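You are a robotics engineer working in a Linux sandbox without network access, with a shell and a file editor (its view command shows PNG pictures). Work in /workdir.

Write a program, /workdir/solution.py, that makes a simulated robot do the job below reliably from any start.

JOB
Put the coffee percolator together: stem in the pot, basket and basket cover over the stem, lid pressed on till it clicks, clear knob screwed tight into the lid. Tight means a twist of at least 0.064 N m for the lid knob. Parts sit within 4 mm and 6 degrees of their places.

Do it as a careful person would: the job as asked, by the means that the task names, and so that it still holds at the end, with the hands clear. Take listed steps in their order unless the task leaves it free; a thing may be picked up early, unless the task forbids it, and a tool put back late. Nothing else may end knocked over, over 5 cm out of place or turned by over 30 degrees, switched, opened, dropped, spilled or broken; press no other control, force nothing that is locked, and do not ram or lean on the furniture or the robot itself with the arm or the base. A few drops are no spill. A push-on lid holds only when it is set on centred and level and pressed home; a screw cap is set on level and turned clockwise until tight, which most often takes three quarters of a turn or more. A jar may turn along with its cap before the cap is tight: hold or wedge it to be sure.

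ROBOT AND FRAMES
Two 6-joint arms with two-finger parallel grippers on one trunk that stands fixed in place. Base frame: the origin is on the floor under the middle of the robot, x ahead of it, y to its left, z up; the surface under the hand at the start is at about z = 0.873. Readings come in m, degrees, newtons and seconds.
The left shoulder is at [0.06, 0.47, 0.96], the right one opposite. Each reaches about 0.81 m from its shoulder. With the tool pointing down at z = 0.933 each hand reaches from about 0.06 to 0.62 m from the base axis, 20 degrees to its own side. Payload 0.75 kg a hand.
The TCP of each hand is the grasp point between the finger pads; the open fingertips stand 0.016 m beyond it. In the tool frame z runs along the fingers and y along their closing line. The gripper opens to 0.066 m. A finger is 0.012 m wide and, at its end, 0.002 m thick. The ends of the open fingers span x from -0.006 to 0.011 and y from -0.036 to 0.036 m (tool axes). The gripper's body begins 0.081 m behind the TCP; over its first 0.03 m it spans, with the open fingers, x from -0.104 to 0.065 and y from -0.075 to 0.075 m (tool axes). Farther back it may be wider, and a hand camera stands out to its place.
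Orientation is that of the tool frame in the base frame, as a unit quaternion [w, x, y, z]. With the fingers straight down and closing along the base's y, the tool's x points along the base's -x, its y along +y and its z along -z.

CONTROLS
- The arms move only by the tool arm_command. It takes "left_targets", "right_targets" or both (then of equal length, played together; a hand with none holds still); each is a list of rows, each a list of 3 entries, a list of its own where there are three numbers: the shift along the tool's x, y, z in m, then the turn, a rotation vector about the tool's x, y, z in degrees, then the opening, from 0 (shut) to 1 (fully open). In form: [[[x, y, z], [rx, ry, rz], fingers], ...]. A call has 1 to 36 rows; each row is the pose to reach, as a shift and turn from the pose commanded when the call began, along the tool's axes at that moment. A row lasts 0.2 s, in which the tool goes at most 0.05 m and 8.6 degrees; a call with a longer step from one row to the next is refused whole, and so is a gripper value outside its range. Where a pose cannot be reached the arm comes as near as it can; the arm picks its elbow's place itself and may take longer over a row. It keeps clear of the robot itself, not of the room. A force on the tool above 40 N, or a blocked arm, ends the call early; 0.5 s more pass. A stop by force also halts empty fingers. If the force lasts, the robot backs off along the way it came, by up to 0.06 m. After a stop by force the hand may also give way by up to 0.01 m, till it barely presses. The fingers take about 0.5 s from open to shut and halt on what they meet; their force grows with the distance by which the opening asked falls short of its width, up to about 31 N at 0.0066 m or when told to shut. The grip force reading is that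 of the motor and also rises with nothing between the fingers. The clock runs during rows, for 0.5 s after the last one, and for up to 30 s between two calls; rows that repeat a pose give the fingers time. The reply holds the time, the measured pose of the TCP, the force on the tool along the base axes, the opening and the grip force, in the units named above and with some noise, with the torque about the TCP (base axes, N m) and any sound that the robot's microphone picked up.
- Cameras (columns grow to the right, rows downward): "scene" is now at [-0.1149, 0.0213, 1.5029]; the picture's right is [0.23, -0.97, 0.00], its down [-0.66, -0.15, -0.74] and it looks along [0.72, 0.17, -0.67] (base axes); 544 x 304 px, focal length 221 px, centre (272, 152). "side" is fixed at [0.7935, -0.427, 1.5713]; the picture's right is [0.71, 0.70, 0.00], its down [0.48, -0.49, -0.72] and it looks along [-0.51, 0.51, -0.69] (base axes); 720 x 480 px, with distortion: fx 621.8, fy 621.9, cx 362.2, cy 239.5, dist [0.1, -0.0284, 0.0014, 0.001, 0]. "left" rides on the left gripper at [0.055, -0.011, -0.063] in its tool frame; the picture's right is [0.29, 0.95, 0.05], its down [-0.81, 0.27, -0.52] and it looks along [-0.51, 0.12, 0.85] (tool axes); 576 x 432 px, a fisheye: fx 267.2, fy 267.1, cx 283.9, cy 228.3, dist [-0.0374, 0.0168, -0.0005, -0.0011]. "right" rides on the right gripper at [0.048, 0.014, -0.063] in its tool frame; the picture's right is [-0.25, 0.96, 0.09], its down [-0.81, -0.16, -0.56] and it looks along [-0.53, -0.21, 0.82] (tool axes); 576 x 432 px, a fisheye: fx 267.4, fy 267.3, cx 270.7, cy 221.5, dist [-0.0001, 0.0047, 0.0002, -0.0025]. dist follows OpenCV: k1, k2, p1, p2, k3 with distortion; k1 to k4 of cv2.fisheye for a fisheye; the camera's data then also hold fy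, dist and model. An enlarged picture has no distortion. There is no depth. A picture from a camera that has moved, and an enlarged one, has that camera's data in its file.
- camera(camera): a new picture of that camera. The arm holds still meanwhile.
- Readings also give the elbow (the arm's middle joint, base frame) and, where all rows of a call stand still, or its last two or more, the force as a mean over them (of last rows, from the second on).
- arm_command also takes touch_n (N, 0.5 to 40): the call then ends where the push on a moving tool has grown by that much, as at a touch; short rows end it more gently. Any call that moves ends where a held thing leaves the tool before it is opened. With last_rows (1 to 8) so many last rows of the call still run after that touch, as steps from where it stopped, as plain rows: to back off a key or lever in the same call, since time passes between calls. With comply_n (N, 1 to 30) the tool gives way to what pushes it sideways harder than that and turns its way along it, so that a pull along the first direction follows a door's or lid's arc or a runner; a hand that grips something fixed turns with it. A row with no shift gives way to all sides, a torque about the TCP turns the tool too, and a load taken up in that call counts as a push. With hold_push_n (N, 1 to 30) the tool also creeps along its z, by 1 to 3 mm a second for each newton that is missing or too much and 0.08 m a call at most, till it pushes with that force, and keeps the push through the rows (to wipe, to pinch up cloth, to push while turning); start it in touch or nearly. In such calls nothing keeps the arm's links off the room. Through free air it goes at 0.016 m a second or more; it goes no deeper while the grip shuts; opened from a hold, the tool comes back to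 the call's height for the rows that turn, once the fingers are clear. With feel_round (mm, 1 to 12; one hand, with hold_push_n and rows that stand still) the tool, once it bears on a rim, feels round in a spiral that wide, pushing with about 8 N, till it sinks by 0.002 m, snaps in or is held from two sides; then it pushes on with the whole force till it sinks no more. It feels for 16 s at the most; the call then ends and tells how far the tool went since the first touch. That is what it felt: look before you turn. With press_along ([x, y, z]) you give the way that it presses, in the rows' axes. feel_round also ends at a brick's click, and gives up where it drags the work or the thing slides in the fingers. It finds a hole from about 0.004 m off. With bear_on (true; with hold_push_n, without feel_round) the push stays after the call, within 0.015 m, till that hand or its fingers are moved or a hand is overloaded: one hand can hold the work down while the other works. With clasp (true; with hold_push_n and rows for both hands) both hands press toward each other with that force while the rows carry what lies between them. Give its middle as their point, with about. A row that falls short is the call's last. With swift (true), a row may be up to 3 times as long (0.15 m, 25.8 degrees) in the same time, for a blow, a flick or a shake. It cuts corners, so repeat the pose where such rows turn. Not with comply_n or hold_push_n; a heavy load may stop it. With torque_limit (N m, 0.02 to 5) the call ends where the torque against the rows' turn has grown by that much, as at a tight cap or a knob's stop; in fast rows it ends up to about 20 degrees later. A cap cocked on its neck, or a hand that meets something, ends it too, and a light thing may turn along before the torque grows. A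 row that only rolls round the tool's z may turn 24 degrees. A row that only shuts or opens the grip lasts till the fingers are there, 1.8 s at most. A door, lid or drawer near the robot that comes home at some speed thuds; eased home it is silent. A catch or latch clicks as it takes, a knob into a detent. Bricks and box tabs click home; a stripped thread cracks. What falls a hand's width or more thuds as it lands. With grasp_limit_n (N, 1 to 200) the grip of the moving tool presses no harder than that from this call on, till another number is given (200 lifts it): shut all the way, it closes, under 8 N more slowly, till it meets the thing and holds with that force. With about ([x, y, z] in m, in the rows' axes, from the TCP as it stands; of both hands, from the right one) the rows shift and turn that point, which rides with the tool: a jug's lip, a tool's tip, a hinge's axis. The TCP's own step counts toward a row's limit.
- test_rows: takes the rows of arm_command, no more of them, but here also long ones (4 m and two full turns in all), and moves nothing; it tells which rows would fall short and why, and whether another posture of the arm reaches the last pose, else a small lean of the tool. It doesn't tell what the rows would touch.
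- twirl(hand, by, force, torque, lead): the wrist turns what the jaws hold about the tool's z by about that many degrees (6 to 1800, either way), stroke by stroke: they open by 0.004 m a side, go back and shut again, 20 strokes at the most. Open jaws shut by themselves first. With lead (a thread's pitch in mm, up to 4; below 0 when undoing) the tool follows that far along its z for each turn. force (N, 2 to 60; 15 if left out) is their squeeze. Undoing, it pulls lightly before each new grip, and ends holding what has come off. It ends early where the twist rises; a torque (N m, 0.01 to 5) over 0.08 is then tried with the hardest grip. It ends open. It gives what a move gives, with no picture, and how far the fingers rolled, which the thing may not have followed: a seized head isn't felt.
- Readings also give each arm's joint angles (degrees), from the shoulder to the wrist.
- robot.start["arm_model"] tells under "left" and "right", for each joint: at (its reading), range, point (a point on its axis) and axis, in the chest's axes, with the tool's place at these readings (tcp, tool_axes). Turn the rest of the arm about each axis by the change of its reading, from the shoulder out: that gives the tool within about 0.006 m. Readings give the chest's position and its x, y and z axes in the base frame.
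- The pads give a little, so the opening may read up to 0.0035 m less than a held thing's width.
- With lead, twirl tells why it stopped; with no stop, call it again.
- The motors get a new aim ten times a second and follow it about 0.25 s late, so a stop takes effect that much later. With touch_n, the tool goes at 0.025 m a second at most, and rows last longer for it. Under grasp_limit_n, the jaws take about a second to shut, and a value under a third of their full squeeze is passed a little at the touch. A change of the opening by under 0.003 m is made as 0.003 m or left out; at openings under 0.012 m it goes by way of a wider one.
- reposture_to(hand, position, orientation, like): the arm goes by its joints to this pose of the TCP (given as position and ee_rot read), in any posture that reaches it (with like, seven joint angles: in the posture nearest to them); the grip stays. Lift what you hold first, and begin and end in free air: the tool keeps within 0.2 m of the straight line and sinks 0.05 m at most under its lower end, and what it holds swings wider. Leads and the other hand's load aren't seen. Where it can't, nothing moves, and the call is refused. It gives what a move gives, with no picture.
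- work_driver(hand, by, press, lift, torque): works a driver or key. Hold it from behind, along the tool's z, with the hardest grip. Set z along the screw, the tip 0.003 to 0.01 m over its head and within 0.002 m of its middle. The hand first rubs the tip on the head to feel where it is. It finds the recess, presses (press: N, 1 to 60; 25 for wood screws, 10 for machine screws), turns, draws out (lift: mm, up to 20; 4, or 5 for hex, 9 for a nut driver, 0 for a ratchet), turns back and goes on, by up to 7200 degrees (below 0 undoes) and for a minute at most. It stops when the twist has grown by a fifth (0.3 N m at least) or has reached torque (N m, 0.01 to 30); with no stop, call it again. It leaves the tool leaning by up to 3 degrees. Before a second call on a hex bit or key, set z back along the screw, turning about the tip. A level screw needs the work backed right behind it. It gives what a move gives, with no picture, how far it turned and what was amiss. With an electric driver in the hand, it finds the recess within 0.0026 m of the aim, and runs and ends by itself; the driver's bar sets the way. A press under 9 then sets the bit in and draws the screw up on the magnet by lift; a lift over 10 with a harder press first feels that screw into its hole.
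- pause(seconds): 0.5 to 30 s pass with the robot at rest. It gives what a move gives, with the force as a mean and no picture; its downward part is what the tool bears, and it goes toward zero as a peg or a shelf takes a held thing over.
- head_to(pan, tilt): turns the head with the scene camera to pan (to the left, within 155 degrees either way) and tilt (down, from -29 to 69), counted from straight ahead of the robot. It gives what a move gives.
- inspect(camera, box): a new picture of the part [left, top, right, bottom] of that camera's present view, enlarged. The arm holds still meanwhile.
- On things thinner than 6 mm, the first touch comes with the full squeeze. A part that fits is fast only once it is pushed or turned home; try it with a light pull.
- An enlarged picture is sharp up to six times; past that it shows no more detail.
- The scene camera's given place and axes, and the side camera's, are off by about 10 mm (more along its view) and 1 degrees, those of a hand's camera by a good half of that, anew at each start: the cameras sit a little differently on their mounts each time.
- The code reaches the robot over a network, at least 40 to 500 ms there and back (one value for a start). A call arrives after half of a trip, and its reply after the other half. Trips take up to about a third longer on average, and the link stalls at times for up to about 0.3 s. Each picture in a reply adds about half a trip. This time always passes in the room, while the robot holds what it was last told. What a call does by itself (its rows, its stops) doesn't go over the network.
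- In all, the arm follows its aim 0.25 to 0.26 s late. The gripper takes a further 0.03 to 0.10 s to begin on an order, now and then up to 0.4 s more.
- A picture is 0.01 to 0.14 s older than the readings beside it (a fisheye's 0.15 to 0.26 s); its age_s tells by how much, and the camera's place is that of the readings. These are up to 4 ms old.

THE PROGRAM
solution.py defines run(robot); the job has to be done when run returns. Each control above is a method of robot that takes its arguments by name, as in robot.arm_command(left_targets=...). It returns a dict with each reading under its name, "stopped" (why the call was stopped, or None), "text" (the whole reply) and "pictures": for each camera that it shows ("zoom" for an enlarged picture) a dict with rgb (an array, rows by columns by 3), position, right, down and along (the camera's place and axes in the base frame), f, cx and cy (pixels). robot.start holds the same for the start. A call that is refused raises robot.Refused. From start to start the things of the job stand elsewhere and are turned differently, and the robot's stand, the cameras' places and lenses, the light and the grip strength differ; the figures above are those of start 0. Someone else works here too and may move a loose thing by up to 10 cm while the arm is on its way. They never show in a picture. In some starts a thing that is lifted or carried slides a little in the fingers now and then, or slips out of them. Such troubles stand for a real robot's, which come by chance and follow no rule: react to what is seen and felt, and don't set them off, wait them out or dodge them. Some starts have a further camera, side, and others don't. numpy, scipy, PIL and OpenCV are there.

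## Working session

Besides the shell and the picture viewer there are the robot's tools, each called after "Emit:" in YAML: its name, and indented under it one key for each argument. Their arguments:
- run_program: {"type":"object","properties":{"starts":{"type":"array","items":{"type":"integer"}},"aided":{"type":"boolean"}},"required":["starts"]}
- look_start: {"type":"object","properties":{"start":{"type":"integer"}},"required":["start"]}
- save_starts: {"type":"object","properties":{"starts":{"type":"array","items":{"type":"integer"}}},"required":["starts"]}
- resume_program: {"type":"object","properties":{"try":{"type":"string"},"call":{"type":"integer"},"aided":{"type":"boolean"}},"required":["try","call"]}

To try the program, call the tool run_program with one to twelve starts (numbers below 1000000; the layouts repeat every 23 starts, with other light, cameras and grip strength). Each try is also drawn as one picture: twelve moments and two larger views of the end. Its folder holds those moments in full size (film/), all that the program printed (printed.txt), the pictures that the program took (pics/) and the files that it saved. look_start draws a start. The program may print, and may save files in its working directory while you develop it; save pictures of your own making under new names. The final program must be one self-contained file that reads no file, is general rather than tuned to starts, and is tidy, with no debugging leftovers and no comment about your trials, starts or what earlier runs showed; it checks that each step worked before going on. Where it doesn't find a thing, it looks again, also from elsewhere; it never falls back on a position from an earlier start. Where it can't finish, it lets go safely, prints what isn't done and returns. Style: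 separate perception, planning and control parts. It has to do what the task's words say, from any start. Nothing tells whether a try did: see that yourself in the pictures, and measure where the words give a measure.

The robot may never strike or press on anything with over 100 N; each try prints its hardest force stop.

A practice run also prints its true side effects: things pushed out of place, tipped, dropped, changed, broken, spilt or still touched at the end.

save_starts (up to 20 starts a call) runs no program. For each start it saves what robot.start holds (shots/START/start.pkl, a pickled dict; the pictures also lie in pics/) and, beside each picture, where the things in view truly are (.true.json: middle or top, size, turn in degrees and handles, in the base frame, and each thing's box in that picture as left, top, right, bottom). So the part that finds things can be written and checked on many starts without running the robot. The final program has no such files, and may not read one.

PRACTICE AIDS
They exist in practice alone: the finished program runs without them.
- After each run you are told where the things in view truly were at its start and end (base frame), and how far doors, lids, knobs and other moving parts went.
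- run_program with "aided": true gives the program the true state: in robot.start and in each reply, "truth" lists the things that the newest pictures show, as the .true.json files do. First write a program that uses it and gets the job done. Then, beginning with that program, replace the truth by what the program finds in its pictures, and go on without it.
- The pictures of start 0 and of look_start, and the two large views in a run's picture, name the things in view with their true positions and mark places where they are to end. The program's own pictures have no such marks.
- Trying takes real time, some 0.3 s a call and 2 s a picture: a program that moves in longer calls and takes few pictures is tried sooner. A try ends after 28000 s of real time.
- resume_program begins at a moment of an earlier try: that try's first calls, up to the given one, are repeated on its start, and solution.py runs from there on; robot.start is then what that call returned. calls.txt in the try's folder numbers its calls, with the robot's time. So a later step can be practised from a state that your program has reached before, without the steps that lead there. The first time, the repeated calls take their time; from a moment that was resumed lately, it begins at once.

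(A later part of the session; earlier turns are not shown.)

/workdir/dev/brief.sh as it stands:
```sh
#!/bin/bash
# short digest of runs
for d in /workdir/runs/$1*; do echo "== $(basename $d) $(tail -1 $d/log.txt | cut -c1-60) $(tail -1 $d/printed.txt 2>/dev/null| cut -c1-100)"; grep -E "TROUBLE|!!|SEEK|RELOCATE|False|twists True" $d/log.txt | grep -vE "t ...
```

Emit:
run_program:
  starts: [150,151,152,153,154,155,156,157,158,159,160,161]

```text
start 150: the program ran to its end; ended at 744 s after 366 calls; force stops 0; side effects: none; picture: runs/047_start150/film.png
truly, at the start (base frame, m): percolator pot middle [0.507, 0.025, 0.933], turned 138.0 degrees; percolator stem middle [0.313, 0.249, 0.937], turned -12.0 degrees; percolator basket middle [0.375, -0.201, 0.887], turned 11.0 degrees; basket cover middle [0.326, 0.03, 0.875], turned 18.0 degrees; percolator lid middle [0.429, 0.235, 0.881], turned -11.0 degrees; lid knob middle [0.519, -0.09, 0.879], turned 26.0 degrees; dial middle [0.553, 0.215, 0.913], turned to 0.0 degrees (shut 0.0, open 355.0); kitchen timer middle [0.553, 0.215, 0.882], turned -102.0 degrees; tea bag middle [0.581, -0.182, 0.868]; tea bag middle [0.581, -0.247, 0.868]; utensil drawer middle [0.434, -0.016, 0.735], slid to 0.0 (shut 0.0, open 0.36)
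truly, at the end (base frame, m): percolator pot middle [0.332, 0.134, 0.933], turned 112.0 degrees; percolator stem middle [0.336, 0.123, 0.941], turned -53.0 degrees; percolator basket middle [0.336, 0.123, 0.956], turned 24.0 degrees; basket cover middle [0.336, 0.123, 0.984], turned 3.0 degrees; percolator lid middle [0.337, 0.122, 1.01], turned -51.0 degrees; lid knob middle [0.337, 0.122, 1.035], turned 108.0 degrees; enamel mug middle [0.566, -0.392, 0.905], turned 169.0 degrees; dial middle [0.553, 0.215, 0.913], turned to 0.0 degrees (shut 0.0, open 355.0); kitchen timer middle [0.553, 0.215, 0.882], turned -102.0 degrees; tea bag middle [0.581, -0.247, 0.868]
truly, parts that move: dial turns from 0 (shut) to 355 (open) degrees: 0 at the start, 0 to 0 on the way, 0 at the end; utensil drawer slides from 0 (shut) to 360 (open) mm: 0 at the start, 0 to 0 on the way, 0 at the end

start 151: the program ran to its end; ended at 770 s after 276 calls; force stops 0; side effects: none; picture: runs/047_start151/film.png
truly, at the start (base frame, m): percolator pot middle [0.496, -0.05, 0.939], turned -75.0 degrees; percolator stem middle [0.363, 0.243, 0.943], turned 66.0 degrees; percolator basket middle [0.33, -0.113, 0.893], turned 173.0 degrees; basket cover middle [0.36, 0.081, 0.88], turned -65.0 degrees; percolator lid middle [0.474, 0.282, 0.887], turned 101.0 degrees; lid knob middle [0.447, 0.177, 0.885], turned -39.0 degrees; tea bag middle [0.575, -0.168, 0.873]; tea bag middle [0.568, -0.232, 0.873]; utensil drawer middle [0.444, 0.012, 0.74], slid to 0.0 (shut 0.0, open 0.36); dial middle [0.65, 0.197, 0.918], turned to 0.0 degrees (shut 0.0, open 355.0)
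truly, at the end (base frame, m): percolator pot middle [0.377, 0.036, 0.939], turned -81.0 degrees; percolator stem middle [0.373, 0.05, 0.947], turned 45.0 degrees; percolator basket middle [0.282, -0.033, 0.91], turned 152.0 degrees; basket cover middle [0.367, 0.214, 0.88], turned -56.0 degrees; percolator lid middle [0.474, 0.282, 0.887], turned 101.0 degrees; lid knob middle [0.447, 0.177, 0.885], turned -39.0 degrees; enamel mug middle [0.578, -0.341, 0.911], turned -150.0 degrees; enamel mug middle [0.601, -0.479, 0.911], turned -133.0 degrees; tea bag middle [0.568, -0.232, 0.873]
truly, parts that move: utensil drawer slides from 0 (shut) to 360 (open) mm: 0 at the start, 0 to 0 on the way, 0 at the end; dial turns from 0 (shut) to 355 (open) degrees: 0 at the start, 0 to 0 on the way, 0 at the end
Not done: the basket is not fitted; the cover is not fitted; the lid is not fitted; the knob is not fitted; the knob is not screwed tight; the basket is not where it was expected

start 152: the program ran to its end; ended at 548 s after 267 calls; force stops 0; side effects: none; picture: runs/047_start152/film.png
truly, at the start (base frame, m): percolator pot middle [0.539, 0.056, 0.943], turned -81.0 degrees; percolator stem middle [0.288, 0.31, 0.947], turned -164.0 degrees; percolator basket middle [0.409, 0.313, 0.897], turned -50.0 degrees; basket cover middle [0.312, 0.177, 0.884], turned -46.0 degrees; percolator lid middle [0.398, -0.025, 0.891], turned -136.0 degrees; lid knob middle [0.401, 0.226, 0.889], turned -34.0 degrees; dial middle [0.551, 0.299, 0.922], turned to 0.0 degrees (shut 0.0, open 355.0); kitchen timer middle [0.551, 0.299, 0.892], turned -47.0 degrees; tea bag middle [0.606, -0.07, 0.878]; tea bag middle [0.613, -0.134, 0.878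]; utensil drawer middle [0.44, 0.078, 0.745], slid to 0.0 (shut 0.0, open 0.36); pepper shaker middle [0.621, 0.343, 0.919], turned -94.0 degrees
truly, at the end (base frame, m): percolator pot middle [0.376, 0.138, 0.943], turned -106.0 degrees; percolator stem middle [0.381, 0.151, 0.951], turned -139.0 degrees; percolator basket middle [0.381, 0.151, 0.965], turned -91.0 degrees; basket cover middle [0.381, 0.151, 0.993], turned -87.0 degrees; percolator lid middle [0.38, 0.15, 1.02], turned 171.0 degrees; lid knob middle [0.38, 0.15, 1.044], turned 147.0 degrees; dial middle [0.551, 0.299, 0.922], turned to 0.0 degrees (shut 0.0, open 355.0); kitchen timer middle [0.551, 0.299, 0.892], turned -47.0 degrees; pepper shaker middle [0.621, 0.343, 0.919], turned -94.0 degrees; dish brush middle [0.62, 0.424, 0.895], turned 7.0 degrees
truly, parts that move: dial turns from 0 (shut) to 355 (open) degrees: 0 at the start, 0 to 0 on the way, 0 at the end; utensil drawer slides from 0 (shut) to 360 (open) mm: 0 at the start, 0 to 0 on the way, 0 at the end

start 153: the program ran to its end; ended at 567 s after 282 calls; force stops 0; side effects: none; picture: runs/047_start153/film.png
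truly, at the start (base frame, m): percolator pot middle [0.59, 0.018, 0.944], turned -24.0 degrees; percolator stem middle [0.379, 0.159, 0.948], turned -89.0 degrees; percolator basket middle [0.483, 0.264, 0.898], turned -80.0 degrees; basket cover middle [0.396, 0.061, 0.886], turned 73.0 degrees; percolator lid middle [0.45, -0.244, 0.893], turned 68.0 degrees; lid knob middle [0.384, -0.036, 0.89], turned -172.0 degrees
truly, at the end (base frame, m): percolator pot middle [0.428, 0.205, 0.944], turned -47.0 degrees; percolator stem middle [0.418, 0.214, 0.951], turned -92.0 degrees; percolator basket middle [0.418, 0.213, 0.966], turned -86.0 degrees; basket cover middle [0.418, 0.213, 0.994], turned 38.0 degrees; percolator lid middle [0.419, 0.214, 1.02], turned -48.0 degrees; lid knob middle [0.419, 0.214, 1.044], turned 87.0 degrees; enamel mug middle [0.594, -0.38, 0.918], turned -167.0 degrees
truly, parts that move: dial turns from 0 (shut) to 355 (open) degrees: 0 at the start, 0 to 0 on the way, 0 at the end; utensil drawer slides from 0 (shut) to 360 (open) mm: 0 at the start, 0 to 0 on the way, 0 at the end

start 154: the program ran to its end; ended at 468 s after 234 calls; force stops 0; side effects: none; picture: runs/047_start154/film.png
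truly, at the start (base frame, m): percolator pot middle [0.54, 0.197, 0.928], turned -9.0 degrees; percolator stem middle [0.361, 0.329, 0.932], turned -126.0 degrees; percolator basket middle [0.457, 0.056, 0.884], turned -43.0 degrees; basket cover middle [0.363, 0.191, 0.871], turned 138.0 degrees; percolator lid middle [0.492, 0.316, 0.878], turned 109.0 degrees; lid knob middle [0.585, 0.029, 0.876], turned -131.0 degrees; dial middle [0.618, 0.382, 0.909], turned to 0.0 degrees (shut 0.0, open 355.0); kitchen timer middle [0.618, 0.382, 0.879], turned -76.0 degrees; pepper shaker middle [0.708, 0.422, 0.905], turned -77.0 degrees; dish brush middle [0.657, 0.468, 0.881], turned 13.0 degrees; turner middle [0.433, 0.209, 0.71], turned -79.0 degrees; wooden spoon middle [0.334, 0.196, 0.708], turned -75.0 degrees
truly, at the end (base frame, m): percolator pot middle [0.407, 0.173, 0.928], turned -91.0 degrees; percolator stem middle [0.407, 0.185, 0.936], turned 83.0 degrees; percolator basket middle [0.407, 0.185, 0.95], turned -115.0 degrees; basket cover middle [0.407, 0.185, 0.978], turned 66.0 degrees; percolator lid middle [0.407, 0.186, 1.004], turned 6.0 degrees; lid knob middle [0.407, 0.186, 1.027], turned 49.0 degrees; dial middle [0.618, 0.382, 0.909], turned to 0.0 degrees (shut 0.0, open 355.0); kitchen timer middle [0.618, 0.382, 0.879], turned -76.0 degrees
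truly, parts that move: dial turns from 0 (shut) to 355 (open) degrees: 0 at the start, 0 to 0 on the way, 0 at the end; utensil drawer slides from 0 (shut) to 360 (open) mm: 66.1 at the start, 66.1 to 66.1 on the way, 66.1 at the end

start 155: the program ran to its end; ended at 450 s after 224 calls; force stops 0; side effects: none; picture: runs/047_start155/film.png
truly, at the start (base frame, m): percolator pot middle [0.465, 0.137, 0.94], turned -56.0 degrees; percolator stem middle [0.273, 0.356, 0.944], turned 99.0 degrees; percolator basket middle [0.465, 0.377, 0.893], turned 106.0 degrees; basket cover middle [0.334, 0.138, 0.88], turned -85.0 degrees; percolator lid middle [0.453, -0.095, 0.887], turned -117.0 degrees; lid knob middle [0.364, 0.033, 0.885], turned -130.0 degrees; dial middle [0.591, 0.406, 0.918], turned to 0.0 degrees (shut 0.0, open 355.0); kitchen timer middle [0.591, 0.406, 0.887], turned -34.0 degrees; pepper shaker middle [0.639, 0.457, 0.912], turned -75.0 degrees; tea bag middle [0.631, 0.015, 0.873]; utensil drawer middle [0.452, 0.146, 0.74], slid to 0.0 (shut 0.0, open 0.36); tea bag middle [0.645, -0.048, 0.873]
truly, at the end (base frame, m): percolator pot middle [0.409, 0.189, 0.94], turned -91.0 degrees; percolator stem middle [0.409, 0.201, 0.948], turned -22.0 degrees; percolator basket middle [0.409, 0.2, 0.963], turned -2.0 degrees; basket cover middle [0.409, 0.201, 0.991], turned -107.0 degrees; percolator lid middle [0.409, 0.203, 1.018], turned -127.0 degrees; lid knob middle [0.409, 0.203, 1.043], turned 132.0 degrees; dial middle [0.591, 0.406, 0.918], turned to 0.0 degrees (shut 0.0, open 355.0); kitchen timer middle [0.591, 0.406, 0.887], turned -34.0 degrees; pepper shaker middle [0.639, 0.457, 0.912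], turned -75.0 degrees; dish brush middle [0.586, 0.502, 0.89], turned 15.0 degrees
truly, parts that move: dial turns from 0 (shut) to 355 (open) degrees: 0 at the start, 0 to 0 on the way, 0 at the end; utensil drawer slides from 0 (shut) to 360 (open) mm: 0 at the start, 0 to 0 on the way, 0 at the end

start 156: the program ran to its end; ended at 496 s after 241 calls; force stops 0; side effects: none; picture: runs/047_start156/film.png
truly, at the start (base frame, m): percolator pot middle [0.497, 0.078, 0.926], turned -74.0 degrees; percolator stem middle [0.342, 0.259, 0.93], turned 69.0 degrees; percolator basket middle [0.441, 0.278, 0.882], turned -16.0 degrees; basket cover middle [0.373, 0.153, 0.869], turned -92.0 degrees; percolator lid middle [0.461, -0.08, 0.876], turned -111.0 degrees; lid knob middle [0.341, 0.037, 0.874], turned 86.0 degrees; dial middle [0.626, 0.249, 0.908], turned to 0.0 degrees (shut 0.0, open 355.0); tea bag middle [0.592, -0.162, 0.863]; kitchen timer middle [0.626, 0.249, 0.877], turned -50.0 degrees; utensil drawer middle [0.453, 0.011, 0.73], slid to 0.0 (shut 0.0, open 0.36); tea bag middle [0.589, -0.227, 0.863]
truly, at the end (base frame, m): percolator pot middle [0.399, 0.169, 0.926], turned -99.0 degrees; percolator stem middle [0.4, 0.182, 0.933], turned 26.0 degrees; percolator basket middle [0.4, 0.182, 0.947], turned -82.0 degrees; basket cover middle [0.4, 0.182, 0.975], turned -78.0 degrees; percolator lid middle [0.401, 0.182, 1.0], turned -106.0 degrees; lid knob middle [0.401, 0.182, 1.023], turned 178.0 degrees; enamel mug middle [0.62, -0.321, 0.901], turned 152.0 degrees; enamel mug middle [0.633, -0.472, 0.901], turned -130.0 degrees; dial middle [0.626, 0.249, 0.908], turned to 0.0 degrees (shut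 0.0, open 355.0)
truly, parts that move: dial turns from 0 (shut) to 355 (open) degrees: 0 at the start, 0 to 0 on the way, 0 at the end; utensil drawer slides from 0 (shut) to 360 (open) mm: 0 at the start, 0 to 0 on the way, 0 at the end; spray bottle trigger turns from 0 (shut) to 20 (open) degrees: -0 at the start, -0 to -0 on the way, -0 at the end

start 157: the program ran to its end; ended at 545 s after 281 calls; force stops 0; side effects: none; picture: runs/047_start157/film.png
truly, at the start (base frame, m): percolator pot middle [0.575, 0.067, 0.945], turned -166.0 degrees; percolator stem middle [0.403, 0.251, 0.949], turned -94.0 degrees; percolator basket middle [0.532, 0.215, 0.899], turned 80.0 degrees; basket cover middle [0.392, 0.117, 0.887], turned 70.0 degrees; percolator lid middle [0.505, -0.178, 0.893], turned -126.0 degrees; lid knob middle [0.399, 0.016, 0.891], turned -4.0 degrees; dial middle [0.661, 0.237, 0.925], turned to 0.0 degrees (shut 0.0, open 355.0); tea strainer middle [0.392, -0.181, 0.74], turned -76.0 degrees; utensil drawer middle [0.438, 0.005, 0.747], slid to 0.0679 (shut 0.0, open 0.36); kitchen timer middle [0.661, 0.237, 0.894], turned -100.0 degrees
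truly, at the end (base frame, m): percolator pot middle [0.41, 0.207, 0.945], turned 155.0 degrees; percolator stem middle [0.422, 0.202, 0.953], turned -174.0 degrees; percolator basket middle [0.422, 0.202, 0.967], turned 13.0 degrees; basket cover middle [0.422, 0.202, 0.995], turned 10.0 degrees; percolator lid middle [0.422, 0.202, 1.022], turned -124.0 degrees; lid knob middle [0.422, 0.202, 1.046], turned -163.0 degrees
truly, parts that move: dial turns from 0 (shut) to 355 (open) degrees: 0 at the start, 0 to 0 on the way, 0 at the end; utensil drawer slides from 0 (shut) to 360 (open) mm: 67.9 at the start, 67.9 to 67.9 on the way, 67.9 at the end

start 158: the program ran to its end; ended at 609 s after 316 calls; force stops 0; side effects: none; picture: runs/047_start158/film.png
truly, at the start (base frame, m): percolator pot middle [0.556, -0.002, 0.936], turned -83.0 degrees; percolator stem middle [0.441, 0.132, 0.94], turned -109.0 degrees; percolator basket middle [0.543, 0.203, 0.892], turned -17.0 degrees; basket cover middle [0.41, 0.027, 0.88], turned -5.0 degrees; percolator lid middle [0.44, -0.221, 0.886], turned 36.0 degrees; lid knob middle [0.466, -0.134, 0.884], turned 41.0 degrees
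truly, at the end (base frame, m): percolator pot middle [0.449, 0.175, 0.936], turned -106.0 degrees; percolator stem middle [0.453, 0.186, 0.943], turned -115.0 degrees; percolator basket middle [0.453, 0.185, 0.957], turned -31.0 degrees; basket cover middle [0.453, 0.185, 0.984], turned -40.0 degrees; percolator lid middle [0.452, 0.187, 1.01], turned 51.0 degrees; lid knob middle [0.452, 0.187, 1.033], turned -174.0 degrees; enamel mug middle [0.589, -0.459, 0.909], turned 149.0 degrees; tea bag middle [0.625, -0.334, 0.874]
truly, parts that move: dial turns from 0 (shut) to 355 (open) degrees: 0 at the start, 0 to 0 on the way, 0 at the end; utensil drawer slides from 0 (shut) to 360 (open) mm: 0 at the start, 0 to 0 on the way, 0 at the end

start 159: the program ran to its end; ended at 573 s after 274 calls; force stops 0; side effects: none; picture: runs/047_start159/film.png
truly, at the start (base frame, m): percolator pot middle [0.421, 0.043, 0.947], turned 99.0 degrees; percolator stem middle [0.312, 0.018, 0.951], turned -31.0 degrees; percolator basket middle [0.361, -0.139, 0.901], turned 179.0 degrees; basket cover middle [0.328, 0.188, 0.888], turned -93.0 degrees; percolator lid middle [0.457, 0.198, 0.895], turned 35.0 degrees; lid knob middle [0.539, -0.015, 0.893], turned 86.0 degrees; tea bag middle [0.547, -0.199, 0.882]; dial middle [0.621, 0.183, 0.926], turned to 0.0 degrees (shut 0.0, open 355.0); tea bag middle [0.54, -0.264, 0.882]; kitchen timer middle [0.621, 0.183, 0.896], turned -92.0 degrees; utensil drawer middle [0.417, -0.019, 0.749], slid to 0.0 (shut 0.0, open 0.36); salt shaker middle [0.659, 0.114, 0.923], turned -51.0 degrees
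truly, at the end (base frame, m): percolator pot middle [0.338, 0.134, 0.947], turned 75.0 degrees; percolator stem middle [0.335, 0.12, 0.954], turned -55.0 degrees; percolator basket middle [0.335, 0.121, 0.969], turned 168.0 degrees; basket cover middle [0.335, 0.121, 0.997], turned -102.0 degrees; percolator lid middle [0.335, 0.121, 1.023], turned -12.0 degrees; lid knob middle [0.335, 0.121, 1.048], turned -163.0 degrees; enamel mug middle [0.572, -0.511, 0.917], turned -133.0 degrees; tea bag middle [0.54, -0.264, 0.882]; enamel mug middle [0.624, -0.388, 0.917], turned -164.0 degrees; tea bag middle [0.547, -0.199, 0.882]
truly, parts that move: dial turns from 0 (shut) to 355 (open) degrees: 0 at the start, 0 to 0 on the way, 0 at the end; utensil drawer slides from 0 (shut) to 360 (open) mm: 0 at the start, 0 to 0 on the way, 0 at the end

start 160: the program ran to its end; ended at 586 s after 292 calls; force stops 0; side effects: none; picture: runs/047_start160/film.png
truly, at the start (base frame, m): percolator pot middle [0.532, -0.007, 0.939], turned 30.0 degrees; percolator stem middle [0.428, 0.218, 0.942], turned -114.0 degrees; percolator basket middle [0.561, 0.216, 0.893], turned 69.0 degrees; basket cover middle [0.407, 0.113, 0.881], turned -17.0 degrees; percolator lid middle [0.439, -0.178, 0.887], turned -24.0 degrees; lid knob middle [0.338, -0.1, 0.885], turned -43.0 degrees; tea bag middle [0.599, -0.231, 0.874]; tea bag middle [0.584, -0.294, 0.874]
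truly, at the end (base frame, m): percolator pot middle [0.445, 0.167, 0.939], turned -2.0 degrees; percolator stem middle [0.433, 0.168, 0.946], turned -170.0 degrees; percolator basket middle [0.433, 0.168, 0.961], turned 41.0 degrees; basket cover middle [0.433, 0.168, 0.988], turned -90.0 degrees; percolator lid middle [0.432, 0.168, 1.015], turned -12.0 degrees; lid knob middle [0.432, 0.168, 1.039], turned 139.0 degrees; enamel mug middle [0.583, -0.543, 0.908], turned -141.0 degrees; tea bag middle [0.584, -0.294, 0.874]; enamel mug middle [0.617, -0.421, 0.908], turned 129.0 degrees
truly, parts that move: dial turns from 0 (shut) to 355 (open) degrees: 0 at the start, 0 to 0 on the way, 0 at the end; utensil drawer slides from 0 (shut) to 360 (open) mm: 0 at the start, 0 to 0 on the way, 0 at the end

start 161: the program ran to its end; ended at 567 s after 287 calls; force stops 0; side effects: none; picture: runs/047_start161/film.png
truly, at the start (base frame, m): percolator pot middle [0.541, 0.065, 0.941], turned -45.0 degrees; percolator stem middle [0.358, 0.275, 0.945], turned -163.0 degrees; percolator basket middle [0.449, -0.141, 0.896], turned 26.0 degrees; basket cover middle [0.395, 0.147, 0.883], turned -98.0 degrees; percolator lid middle [0.489, 0.288, 0.89], turned -48.0 degrees; lid knob middle [0.339, 0.007, 0.888], turned 55.0 degrees; tea bag middle [0.582, -0.167, 0.877]; wooden spoon middle [0.343, 0.15, 0.72], turned -94.0 degrees; tea bag middle [0.572, -0.231, 0.877]; dial middle [0.667, 0.213, 0.921], turned to 0.0 degrees (shut 0.0, open 355.0); tea strainer middle [0.342, -0.152, 0.735], turned -86.0 degrees
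truly, at the end (base frame, m): percolator pot middle [0.399, 0.17, 0.941], turned -73.0 degrees; percolator stem middle [0.394, 0.181, 0.949], turned 179.0 degrees; percolator basket middle [0.394, 0.181, 0.963], turned 12.0 degrees; basket cover middle [0.394, 0.181, 0.991], turned -128.0 degrees; percolator lid middle [0.396, 0.183, 1.017], turned -102.0 degrees; lid knob middle [0.396, 0.183, 1.041], turned -83.0 degrees; enamel mug middle [0.551, -0.372, 0.912], turned 152.0 degrees; enamel mug middle [0.599, -0.527, 0.912], turned -112.0 degrees; tea bag middle [0.572, -0.231, 0.877]
truly, parts that move: dial turns from 0 (shut) to 355 (open) degrees: 0 at the start, 0 to 0 on the way, 0 at the end; utensil drawer slides from 0 (shut) to 360 (open) mm: 42.5 at the start, 42.5 to 42.5 on the way, 42.5 at the end
```

```bash
cd /workdir && dev/brief.sh 047 10
```

```text
== 047_start150 [366 744s] END 
[175 380s]   lower False miss [-1.8  0.6 -6. ] depth 39.4 q [42.7 23.6 69.7 -0.6 67.6  2.4]
[180 388s]   lower False miss [ -0.4   2.5 -35.1] depth 39.4 q [43.1 22.4 65.2 -0.5 72.3  2.1]
[363 734s]   twists True 34 [7, 7, 7, 7, 9, 6, 10, 10, 7, 11, 6, 9, 10, 12, 28, 30]
== 047_start151 [276 769s] END Not done: the basket is not fitted; the cover is not fitted; the lid is not fitted; the knob is not 
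[67 180s] TROUBLE the pot is not where it was expected
[67 180s] SEEK  pot False
[67 180s] SEEK_IN_POT  pot
[67 180s]   face False
[68 180s] TROUBLE the stem cannot be brought to the pot as it is held
[134 347s] !! thud stopped in row 18 (left hand): the held thing left the tool; the commanded pose is now the measured one
[136 350s] SEEK  basket True
[184 494s] SEEK_IN_POT  basket
[190 518s] TROUBLE the basket is not where it was expected
[192 524s] SEEK  basket True
== 047_start152 [267 548s] END 
[264 539s]   twists True 27 [11, 8, 10, 11, 8, 6, 11, 9, 8, 6, 9, 6, 5, 11, 29, 31]
== 047_start153 [282 567s] END 
[279 558s]   twists True 24 [8, 12, 7, 7, 9, 10, 8, 7, 9, 9, 9, 7, 11, 18, 27, 30]
== 047_start154 [234 468s] END 
[43 106s] TROUBLE the stem is not where it was expected
[45 110s] SEEK  stem False
[231 459s]   twists True 27 [10, 5, 12, 4, 7, 5, 9, 7, 9, 9, 13, 19, 25, 15, 25, 31]
== 047_start155 [224 450s] END 
[221 442s]   twists True 24 [6, 7, 9, 8, 12, 8, 14, 13, 10, 7, 10, 7, 11, 16, 30, 30]
== 047_start156 [241 496s] END 
[237 482s]   twists True 32 [5, 6, 8, 6, 4, 8, 6, 7, 10, 8, 13, 4, 10, 13, 29, 27]
== 047_start157 [281 545s] END 
[278 536s]   twists True 27 [7, 9, 8, 12, 12, 11, 8, 10, 7, 12, 9, 10, 14, 19, 23, 28]
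== 047_start158 [316 609s] END 
[63 148s] SEEK  stem False
[313 600s]   twists True 29 [11, 9, 5, 10, 9, 8, 10, 11, 12, 14, 10, 10, 9, 16, 21, 25]
== 047_start159 [274 573s] END 
[165 360s] !! None stopped in row 6 (left hand): the held thing left the tool; the commanded pose is now the measured one
[167 363s] SEEK  lid True
[271 562s]   twists True 30 [11, 8, 10, 9, 4, 12, 8, 8, 4, 8, 6, 8, 8, 13, 25, 32]
== 047_start160 [292 586s] END 
[289 577s]   twists True 28 [11, 10, 8, 7, 9, 11, 6, 12, 9, 5, 6, 6, 7, 10, 25, 28]
== 047_start161 [287 567s] END 
[284 559s]   twists True 26 [13, 8, 9, 4, 5, 8, 8, 10, 11, 8, 10, 6, 11, 14, 24, 33]
```

View /workdir/runs/047_start151/film.png

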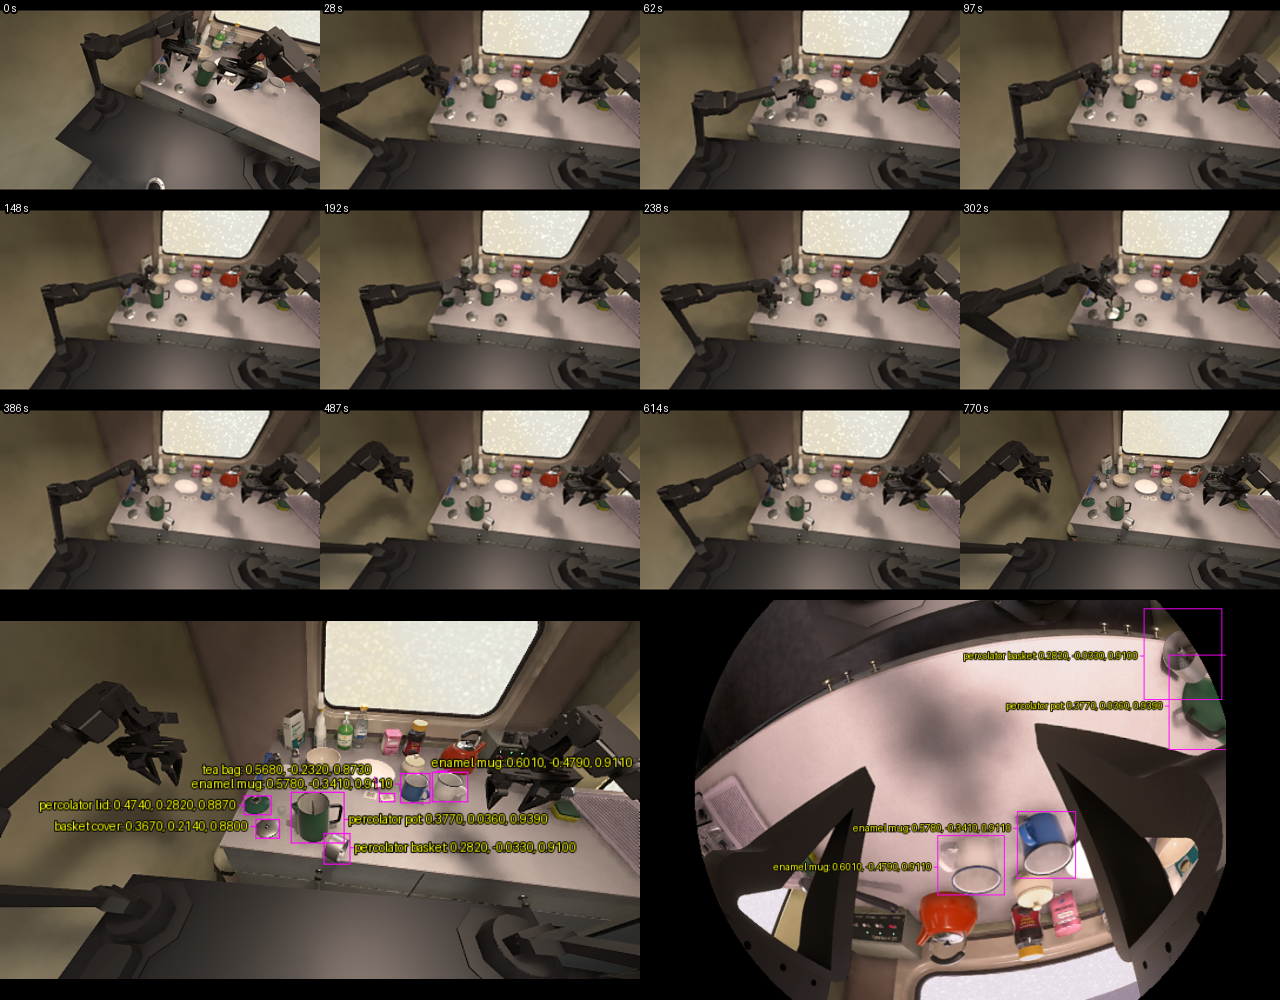

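```bash
cd /workdir && awk -F'[][ ]' '$2>=120 && $2<=200' runs/047_start151/log.txt | cut -c1-150 | grep -v "find basket left rests 1 None\|FACE" | head -50; sed -n '130,136p' runs/047_start151/calls.txt | cut -c1-250; grep -h "left the tool" runs/*/log.txt | wc -l; grep "left the tool" runs/*/log.txt | cut -c1-110
```

```text
[120 317s]   settle [-0.1  0.4  0. ]
[121 319s]   lower True miss [0.1 0.5 0.9] depth 135.0 q [ 58.   11.6  91.4 -15.9  44.   25. ]
[121 319s] LET_GO left
[123 323s] SEATED left stem
[124 323s]   v37 pot sc 0.88 sh 0.75 lk 1.51 r15 d [ 0.3 -0.5  0.8] tilt [ 0. -0.]
[125 323s]   v38 stem sc 0.75 sh 0.31 lk 0.00 r8 d [ 3.4 -2.9 -2.1] tilt [-1.1  0.9]
[125 323s]   seated stem True
[125 323s] TAKE left basket
[127 330s]   v39 basket sc 0.91 sh 0.95 lk 1.58 r15 d [ 1.3 -0.5  0.1] tilt [ 0.1 -0. ]
[128 333s]   settle [ 0.7  1.  -1.7]
[129 335s]   settle [ 0.4 -0.3 -0.9]
[131 338s]   took gap 12.2 pitch 35 q [ 71.3  42.1  60.2 -25.   48.2  42. ]
[133 341s]   v40 basket sc 0.95 sh 0.70 lk 1.63 r8 d [ 0.3 -1.  -0.3] tilt [-0.1  0.3]
[133 341s] SET_IN left basket
[134 347s] !! thud stopped in row 18 (left hand): the held thing left the tool; the commanded pose is now the measured one
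[134 347s] TROUBLE the left arm was stopped: stopped in row 18 (left hand): the held thing left the tool; the commanded pose is now the measured one
[134 347s] RECOVER 
[136 350s] SEEK  basket True
[146 375s]   v42 find basket scene rests 1 None
[163 433s] CALIBRATE right 4
[165 434s]   fingers 0.95
[167 437s]   fingers 0.87
[169 445s]   v51 basket sc 0.21 sh 0.83 lk 0.30 r50 d [-22.2  68.8 -11. ] tilt [ 1.1 -1.2]
[170 445s]   v52 cover sc 0.80 sh 0.74 lk 1.37 r50 d [-7.9 -8.9 -9.4] tilt [3.6 0.6]
[172 454s]   v53 pot sc 0.82 sh 0.69 lk 1.31 r21 d [19.  -4.5 -4. ] tilt [-0.6  2.5]
[173 454s]   v54 basket sc 0.16 sh 0.87 lk 0.28 r15 d [ -4.2 -19.2   7.7] tilt [-0.6  0.1]
[174 454s]   v55 cover sc 0.83 sh 0.83 lk 1.48 r15 d [ 2.9 -0.3 -0.1] tilt [0.5 0.1]
[176 461s]   v56 cover sc 0.82 sh 1.00 lk 1.49 r15 d [-1.1  2.3  2. ] tilt [ 0.4 -0. ]
[179 472s]   v57 basket sc 0.14 sh 0.96 lk 0.23 r15 d [-15.6   7.6  -3.4] tilt [0.7 0.7]
[181 479s]   v58 find basket right rests 1 None
[184 494s] SEEK_IN_POT  basket
[187 510s]   v60 examine basket sc 0.53 sh 0.90 [361.1  58.1 945.2] tilt 6 way -83
[188 518s] SEATED left basket
[189 518s]   v61 pot sc 0.91 sh 0.62 lk 1.53 r15 d [-6.  -4.4 -0.3] tilt [-0.2 -0.3]
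[190 518s]   v62 basket sc 0.24 sh 0.95 lk 0.45 r8 d [-5.4  1.1 -7.8] tilt [-0.3  0.7]
[190 518s] TROUBLE the basket is not where it was expected
[190 518s] RECOVER 
[192 524s] SEEK  basket True
[192 524s] SEEK_IN_POT  basket
[194 532s]   v63 examine basket None
[196 546s]   v64 examine basket sc 0.55 sh 0.85 [370.5  49.2 914.1] tilt 0 way -155
[197 555s] SEATED left basket
[198 555s]   v65 pot sc 0.89 sh 0.75 lk 1.49 r15 d [ 0.1 -0.6  0.6] tilt [ 0.5 -0.1]
[199 555s]   v66 basket sc 0.25 sh 0.97 lk 0.46 r8 d [ 3.4  2.  -6.5] tilt [0.8 0.3]
[199 555s] TROUBLE the basket is not where it was expected
[199 555s] RECOVER 
130 337.0 s arm_command
131 338.5 s arm_command
132 340.9 s arm_command
133 341.3 s inspect
134 346.6 s arm_command
135 348.4 s arm_command
136 350.5 s arm_command
22
runs/027_start5/log.txt:[209 416s] !! None stopped in row 4 (left hand): the held thing left the tool; the com
runs/027_start5/log.txt:[209 416s] TROUBLE the left arm was stopped: stopped in row 4 (left hand): the held th
runs/027_start5/log.txt:[224 448s] !! None stopped in row 4 (left hand): the held thing left the tool; the com
runs/027_start5/log.txt:[224 448s] TROUBLE the left arm was stopped: stopped in row 4 (left hand): the held th
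runs/029_start96/log.txt:[151 294s] !! None stopped in row 6 (left hand): the held thing left the tool; the co
runs/029_start96/log.txt:[151 294s] TROUBLE the left arm was stopped: stopped in row 6 (left hand): the held t
runs/031_start45/log.txt:[104 227s] !! None stopped in row 5 (left hand): the held thing left the tool; the co
runs/031_start45/log.txt:[104 227s] TROUBLE the left arm was stopped: stopped in row 5 (left hand): the held t
runs/032_start119/log.txt:[52 138s] !! None stopped in row 16 (left hand): the held thing left the tool; the c
runs/032_start119/log.txt:[52 138s] TROUBLE the left arm was stopped: stopped in row 16 (left hand): the held 
runs/032_start122/log.txt:[115 250s] !! thud stopped in row 36 (left hand): the held thing left the tool; the 
runs/032_start122/log.txt:[115 250s] TROUBLE the left arm was stopped: stopped in row 36 (left hand): the held
runs/035_start117/log.txt:[74 196s] !! None stopped in row 5 (left hand): the held thing left the tool; the co
runs/035_start117/log.txt:[74 196s] TROUBLE the left arm was stopped: stopped in row 5 (left hand): the held t
runs/035_start117/log.txt:[134 594s] !! None stopped in row 5 (right hand): the held thing left the tool; the 
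runs/035_start117/log.txt:[134 594s] TROUBLE the right arm was stopped: stopped in row 5 (right hand): the hel
runs/035_start126/log.txt:[382 1716s] !! None stopped in row 5 (left hand): the held thing left the tool; the 
runs/035_start126/log.txt:[382 1716s] TROUBLE the left arm was stopped: stopped in row 5 (left hand): the held
runs/047_start151/log.txt:[134 347s] !! thud stopped in row 18 (left hand): the held thing left the tool; the 
runs/047_start151/log.txt:[134 347s] TROUBLE the left arm was stopped: stopped in row 18 (left hand): the held
runs/047_start159/log.txt:[165 360s] !! None stopped in row 6 (left hand): the held thing left the tool; the c
runs/047_start159/log.txt:[165 360s] TROUBLE the left arm was stopped: stopped in row 6 (left hand): the held 
```

```bash
cd /workdir && cat src/j_arm.py; sed -n 1,195p src/b_shapes.py | sed -n '/^SHAPES/,/^}/p;/^# Draw/,/^$/p' | head -40
```

```text
# ---------------------------------------------------------------------------
# Control: one arm
# ---------------------------------------------------------------------------

SAG = np.array([0, 0.165, 0.147, 1.05, 1.0, 0]) * DEG
FRICTION = np.array([0.27, 0.22, 0.35, 0.17, 0.13, 0.3]) * DEG
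FRICTION_PER_LOAD = np.array([0, 0.07, 0, 0, 0, 0]) * DEG
COMPLIANCE = np.array([0.29, 0.29, 0.29, 1.15, 1.15, 1.15]) * DEG
SCATTER_ONWARD = np.array([0.08, 0.10, 0.13, 0.15, 0.15, 0.15]) * DEG
SCATTER_BACK = np.array([0.12, 0.22, 0.33, 0.17, 0.17, 0.17]) * DEG


class Trouble(Exception):
    """A step did not go as it should."""


class Missing(Trouble):
    """A part is not where it was believed to be."""

    def __init__(self, name):
        super().__init__(f"the {name} is not where it was expected")
        self.name = name


class Arm:
    """Moves one arm in the calibrated frame, allowing for the sag and friction of its joints."""

    def __init__(self, robot, side, calibration):
        self.robot, self.side, self.calibration = robot, side, calibration
        self.chain = calibration.chains[side]
        self.sounds = []
        self.read(robot.start)
        self.opening = self.gap
        self.sense, self.friction = np.zeros(6), FRICTION.copy()
        self.resync()

    def read(self, reply):
        self.reply = reply
        q = np.array(reply[self.side + "_joint angles"])[JOINTS] * DEG
        place = self.chain.forward(q).p
        J = self.chain.jacobian(q, place)[:3]
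        miss = reply[self.side + "_position"] - place
        self.q = q + J.T @ np.linalg.solve(J @ J.T + 0.04 * np.eye(3), miss)
        self.gap = reply[self.side + "_finger_gap"]
        self.sounds += re.findall(r"[a-z]+", str(reply.get("heard") or ""))

    def resync(self):
        """Guesses the motors' aim afresh, after the robot has changed it by itself."""
        self.aim, self.unsure = self.q + self.lag(self.q, 0), np.ones(6, bool)

    def lag(self, q, sense):
        load = self.chain.gravity(q)
        return sense * (self.friction + FRICTION_PER_LOAD * abs(load)) - SAG * load

    @property
    def tool(self):
        return self.calibration.tool(self.side, self.q)

    def joints_for(self, tool):
        q = self.chain.inverse(tool)
        if q is None:
            raise Trouble(f"the {self.side} arm cannot reach {np.round(tool.p, 3)}")
        return q - self.calibration.offsets(self.side)

    def send(self, aims):
        """Plays rows through these aims of the motors."""
        base = self.chain.forward(self.aim).inverse()
        poses = [base @ self.chain.forward(aim) for aim in aims]
        fingers = float(np.clip(self.opening / FULL_GAP, 0, 1))
        rows = [[pose.p.tolist(), (turn_vector(pose.R) / DEG).tolist(), fingers] for pose in poses]
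        self.read(self.robot.arm_command(**{self.side + "_targets": rows}))
        self.aim = aims[-1]
        if self.reply["stopped"]:
            self.resync()
            raise Trouble(f"the {self.side} arm was stopped: {self.reply['stopped']}")

    def rows_between(self, a, b, pace):
        step = self.chain.forward(a).step_to(self.chain.forward(b))
        share = max(norm(step[:3]) / pace, norm(step[3:]) / (7 * DEG), abs(b - a).max() / (8 * DEG))
        if share <= 1:
            return [b]
        marks = np.linspace(a, b, int(np.ceil(1.1 * share)) + 1)
        return [row for p, q in zip(marks, marks[1:]) for row in self.rows_between(p, q, 1.2 * pace)]

    def follow(self, path, pace=0.025, free=True):
        """Goes through a path of joint angles, by at most pace a row."""
        start, last, aims = self.q, self.q, [self.aim]
        for q in path:
            moving = abs(q - last) > 0.04 * DEG
            self.sense = np.where(moving, np.sign(q - last), self.sense)
            last = np.where(moving, q, last)
            aim = np.where(moving, q + self.lag(q, self.sense), aims[-1])
            aims += self.rows_between(aims[-1], aim, pace)
        aims = aims[1:] + aims[-1:]
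        for first in range(0, len(aims), 36):
            self.send(aims[first:first + 36])
        if free:
            self.learn_lag(last != start, abs(self.q - start) > 0.3 * DEG)

    def learn_lag(self, driven, moved):
        """Takes in how far the driven joints came to rest behind their aim."""
        surplus = driven * (self.aim - self.q - self.lag(self.q, self.sense))
        lesson = 0.25 * surplus * ~self.unsure
        self.aim = self.aim - np.where(self.unsure, surplus, lesson)
        self.friction = np.clip(self.friction + self.sense * lesson, FRICTION - 0.25 * DEG,
                                FRICTION + 0.25 * DEG)
        self.unsure &= ~moved

    def line(self, goal, pace=0.02, free=True):
        """Takes the tool straight to a pose."""
        self.follow([self.joints_for(pose) for pose in poses_between(self.tool, goal)], pace, free)

    def miss(self, goal, point):
        """Shift of a point of the tool, and turn, that are left to the goal."""
        return np.r_[goal.to_world(point) - self.tool.to_world(point), self.tool.step_to(goal)[3:]]

    def nudge(self, goal, point, across, height, free=True):
        """One small move toward the goal, by those joints that promise the least error."""
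        weights = 1 / np.r_[across, across, height, [1.2 * DEG] * 3]
        miss = self.miss(goal, point) * weights
        J = self.chain.jacobian(self.q + self.calibration.offsets(self.side), self.tool.to_world(point))
        J *= weights[:, None]
        options = []
        for used in lattice(*[[0, 1]] * 6)[1:]:
            A = J * used
            step = np.linalg.solve(A.T @ A + np.eye(6) / (3 * DEG) ** 2, A.T @ miss)
            scatter = np.where(step * self.sense > 0, SCATTER_ONWARD, SCATTER_BACK)
            left = norm(miss - A @ step)
            options.append((left > 0.75 * norm(miss), left ** 2 + ((A * scatter) ** 2).sum(), step))
        self.follow([self.q + min(options, key=lambda option: option[:2])[2]], 3 * MM, free)

    def settle(self, goal, point, across, height, tries=8):
        """Corrects till a point of the tool is where the goal has it; returns what is left."""
        for _ in range(tries):
            miss = self.miss(goal, point)
            if norm(miss[:2]) < across and abs(miss[2]) < height and norm(miss[3:]) < 2 * DEG:
                break
            self.nudge(goal, point, across, height)
        return self.miss(goal, point)[:3]

    def grip(self, opening):
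        self.opening = opening
        self.send([self.aim] * 3)

    def shut(self):
        for _ in range(2):
            self.grip(0)

    def pushing(self, q, point, force):
        """The aim at which the arm, held up at q, pushes straight down on a point with that force."""
        lever = self.chain.jacobian(q + self.calibration.offsets(self.side), point)[2]
        return q + self.lag(q, 0) - COMPLIANCE * lever * force

    def twist(self):
        """The torque about the vertical that the tool feels."""
        return self.reply[self.side + "_wrist_torque"][2]
SHAPES = {
    "pot": Shape([(0, 0), (51.1, 0), (52.1, 1.45), (49.2, 132.75), (49.86, 132.75), (49.86, 134.95),
                  (47.16, 134.95), (47.16, 132.75), (48, 132.75), (50, 13.1), (40.9, 6.55), (40.9, 3),
                  (0, 3)], rings=[2, 4, 5, 6, 7, 9, 10], sides=[2], pivot=134),
    "stem": Shape([(0, 0), (38.5, 0), (39.44, 3.2), (28.53, 9), (3.83, 20), (3.83, 59), (8.69, 63.65),
                   (3.83, 63.65), (3.83, 141.35), (2.71, 142.85), (0, 142.85)],
                  rings=[2, 3, 6, 8, 9], sides=[4, 7], pivot=3),
    "basket": Shape([(4.33, 0), (37.5, 0), (38.52, 1.95), (38.52, 44.33), (37.33, 44.33), (37.36, 2.7),
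                     (6.75, 2.7), (6.75, 43.8), (6.25, 44.3), (4.33, 44.3), (4.33, 0)],
                    rings=[2, 3, 4, 5, 8, 9], sides=[2, 6], pivot=44),
    "cover": Shape([(4.3, 4), (41.67, 0), (40.86, 6.15), (7.71, 7.75), (7.71, 19), (7.22, 19.5),
                    (4.3, 19.5), (4.3, 4)], rings=[1, 2, 3, 5, 6], sides=[1, 3], pivot=6),
    "lid": Shape([(11.3, 15), (44.6, 0), (46, 7.6), (50, 7.6), (50.15, 9.7), (32.2, 17.3),
                  (18.14, 20.25), (18.14, 32.6), (17.7, 33.1), (12.37, 33.1), (11.3, 31.65), (11.3, 15)],
                 rings=[3, 4, 6, 7, 9, 10], sides=[6], pivot=10),
    "knob": Shape([(0, 0), (9.68, 0), (10.58, 1.2), (10.58, 6.6), (15.07, 6.6), (15.07, 20), (11.4, 25.8),
                   (5.8, 28.4), (0, 28.4)], rings=[1, 3, 4, 5], sides=[2, 4, 5], pivot=12, clear=True),
}
```

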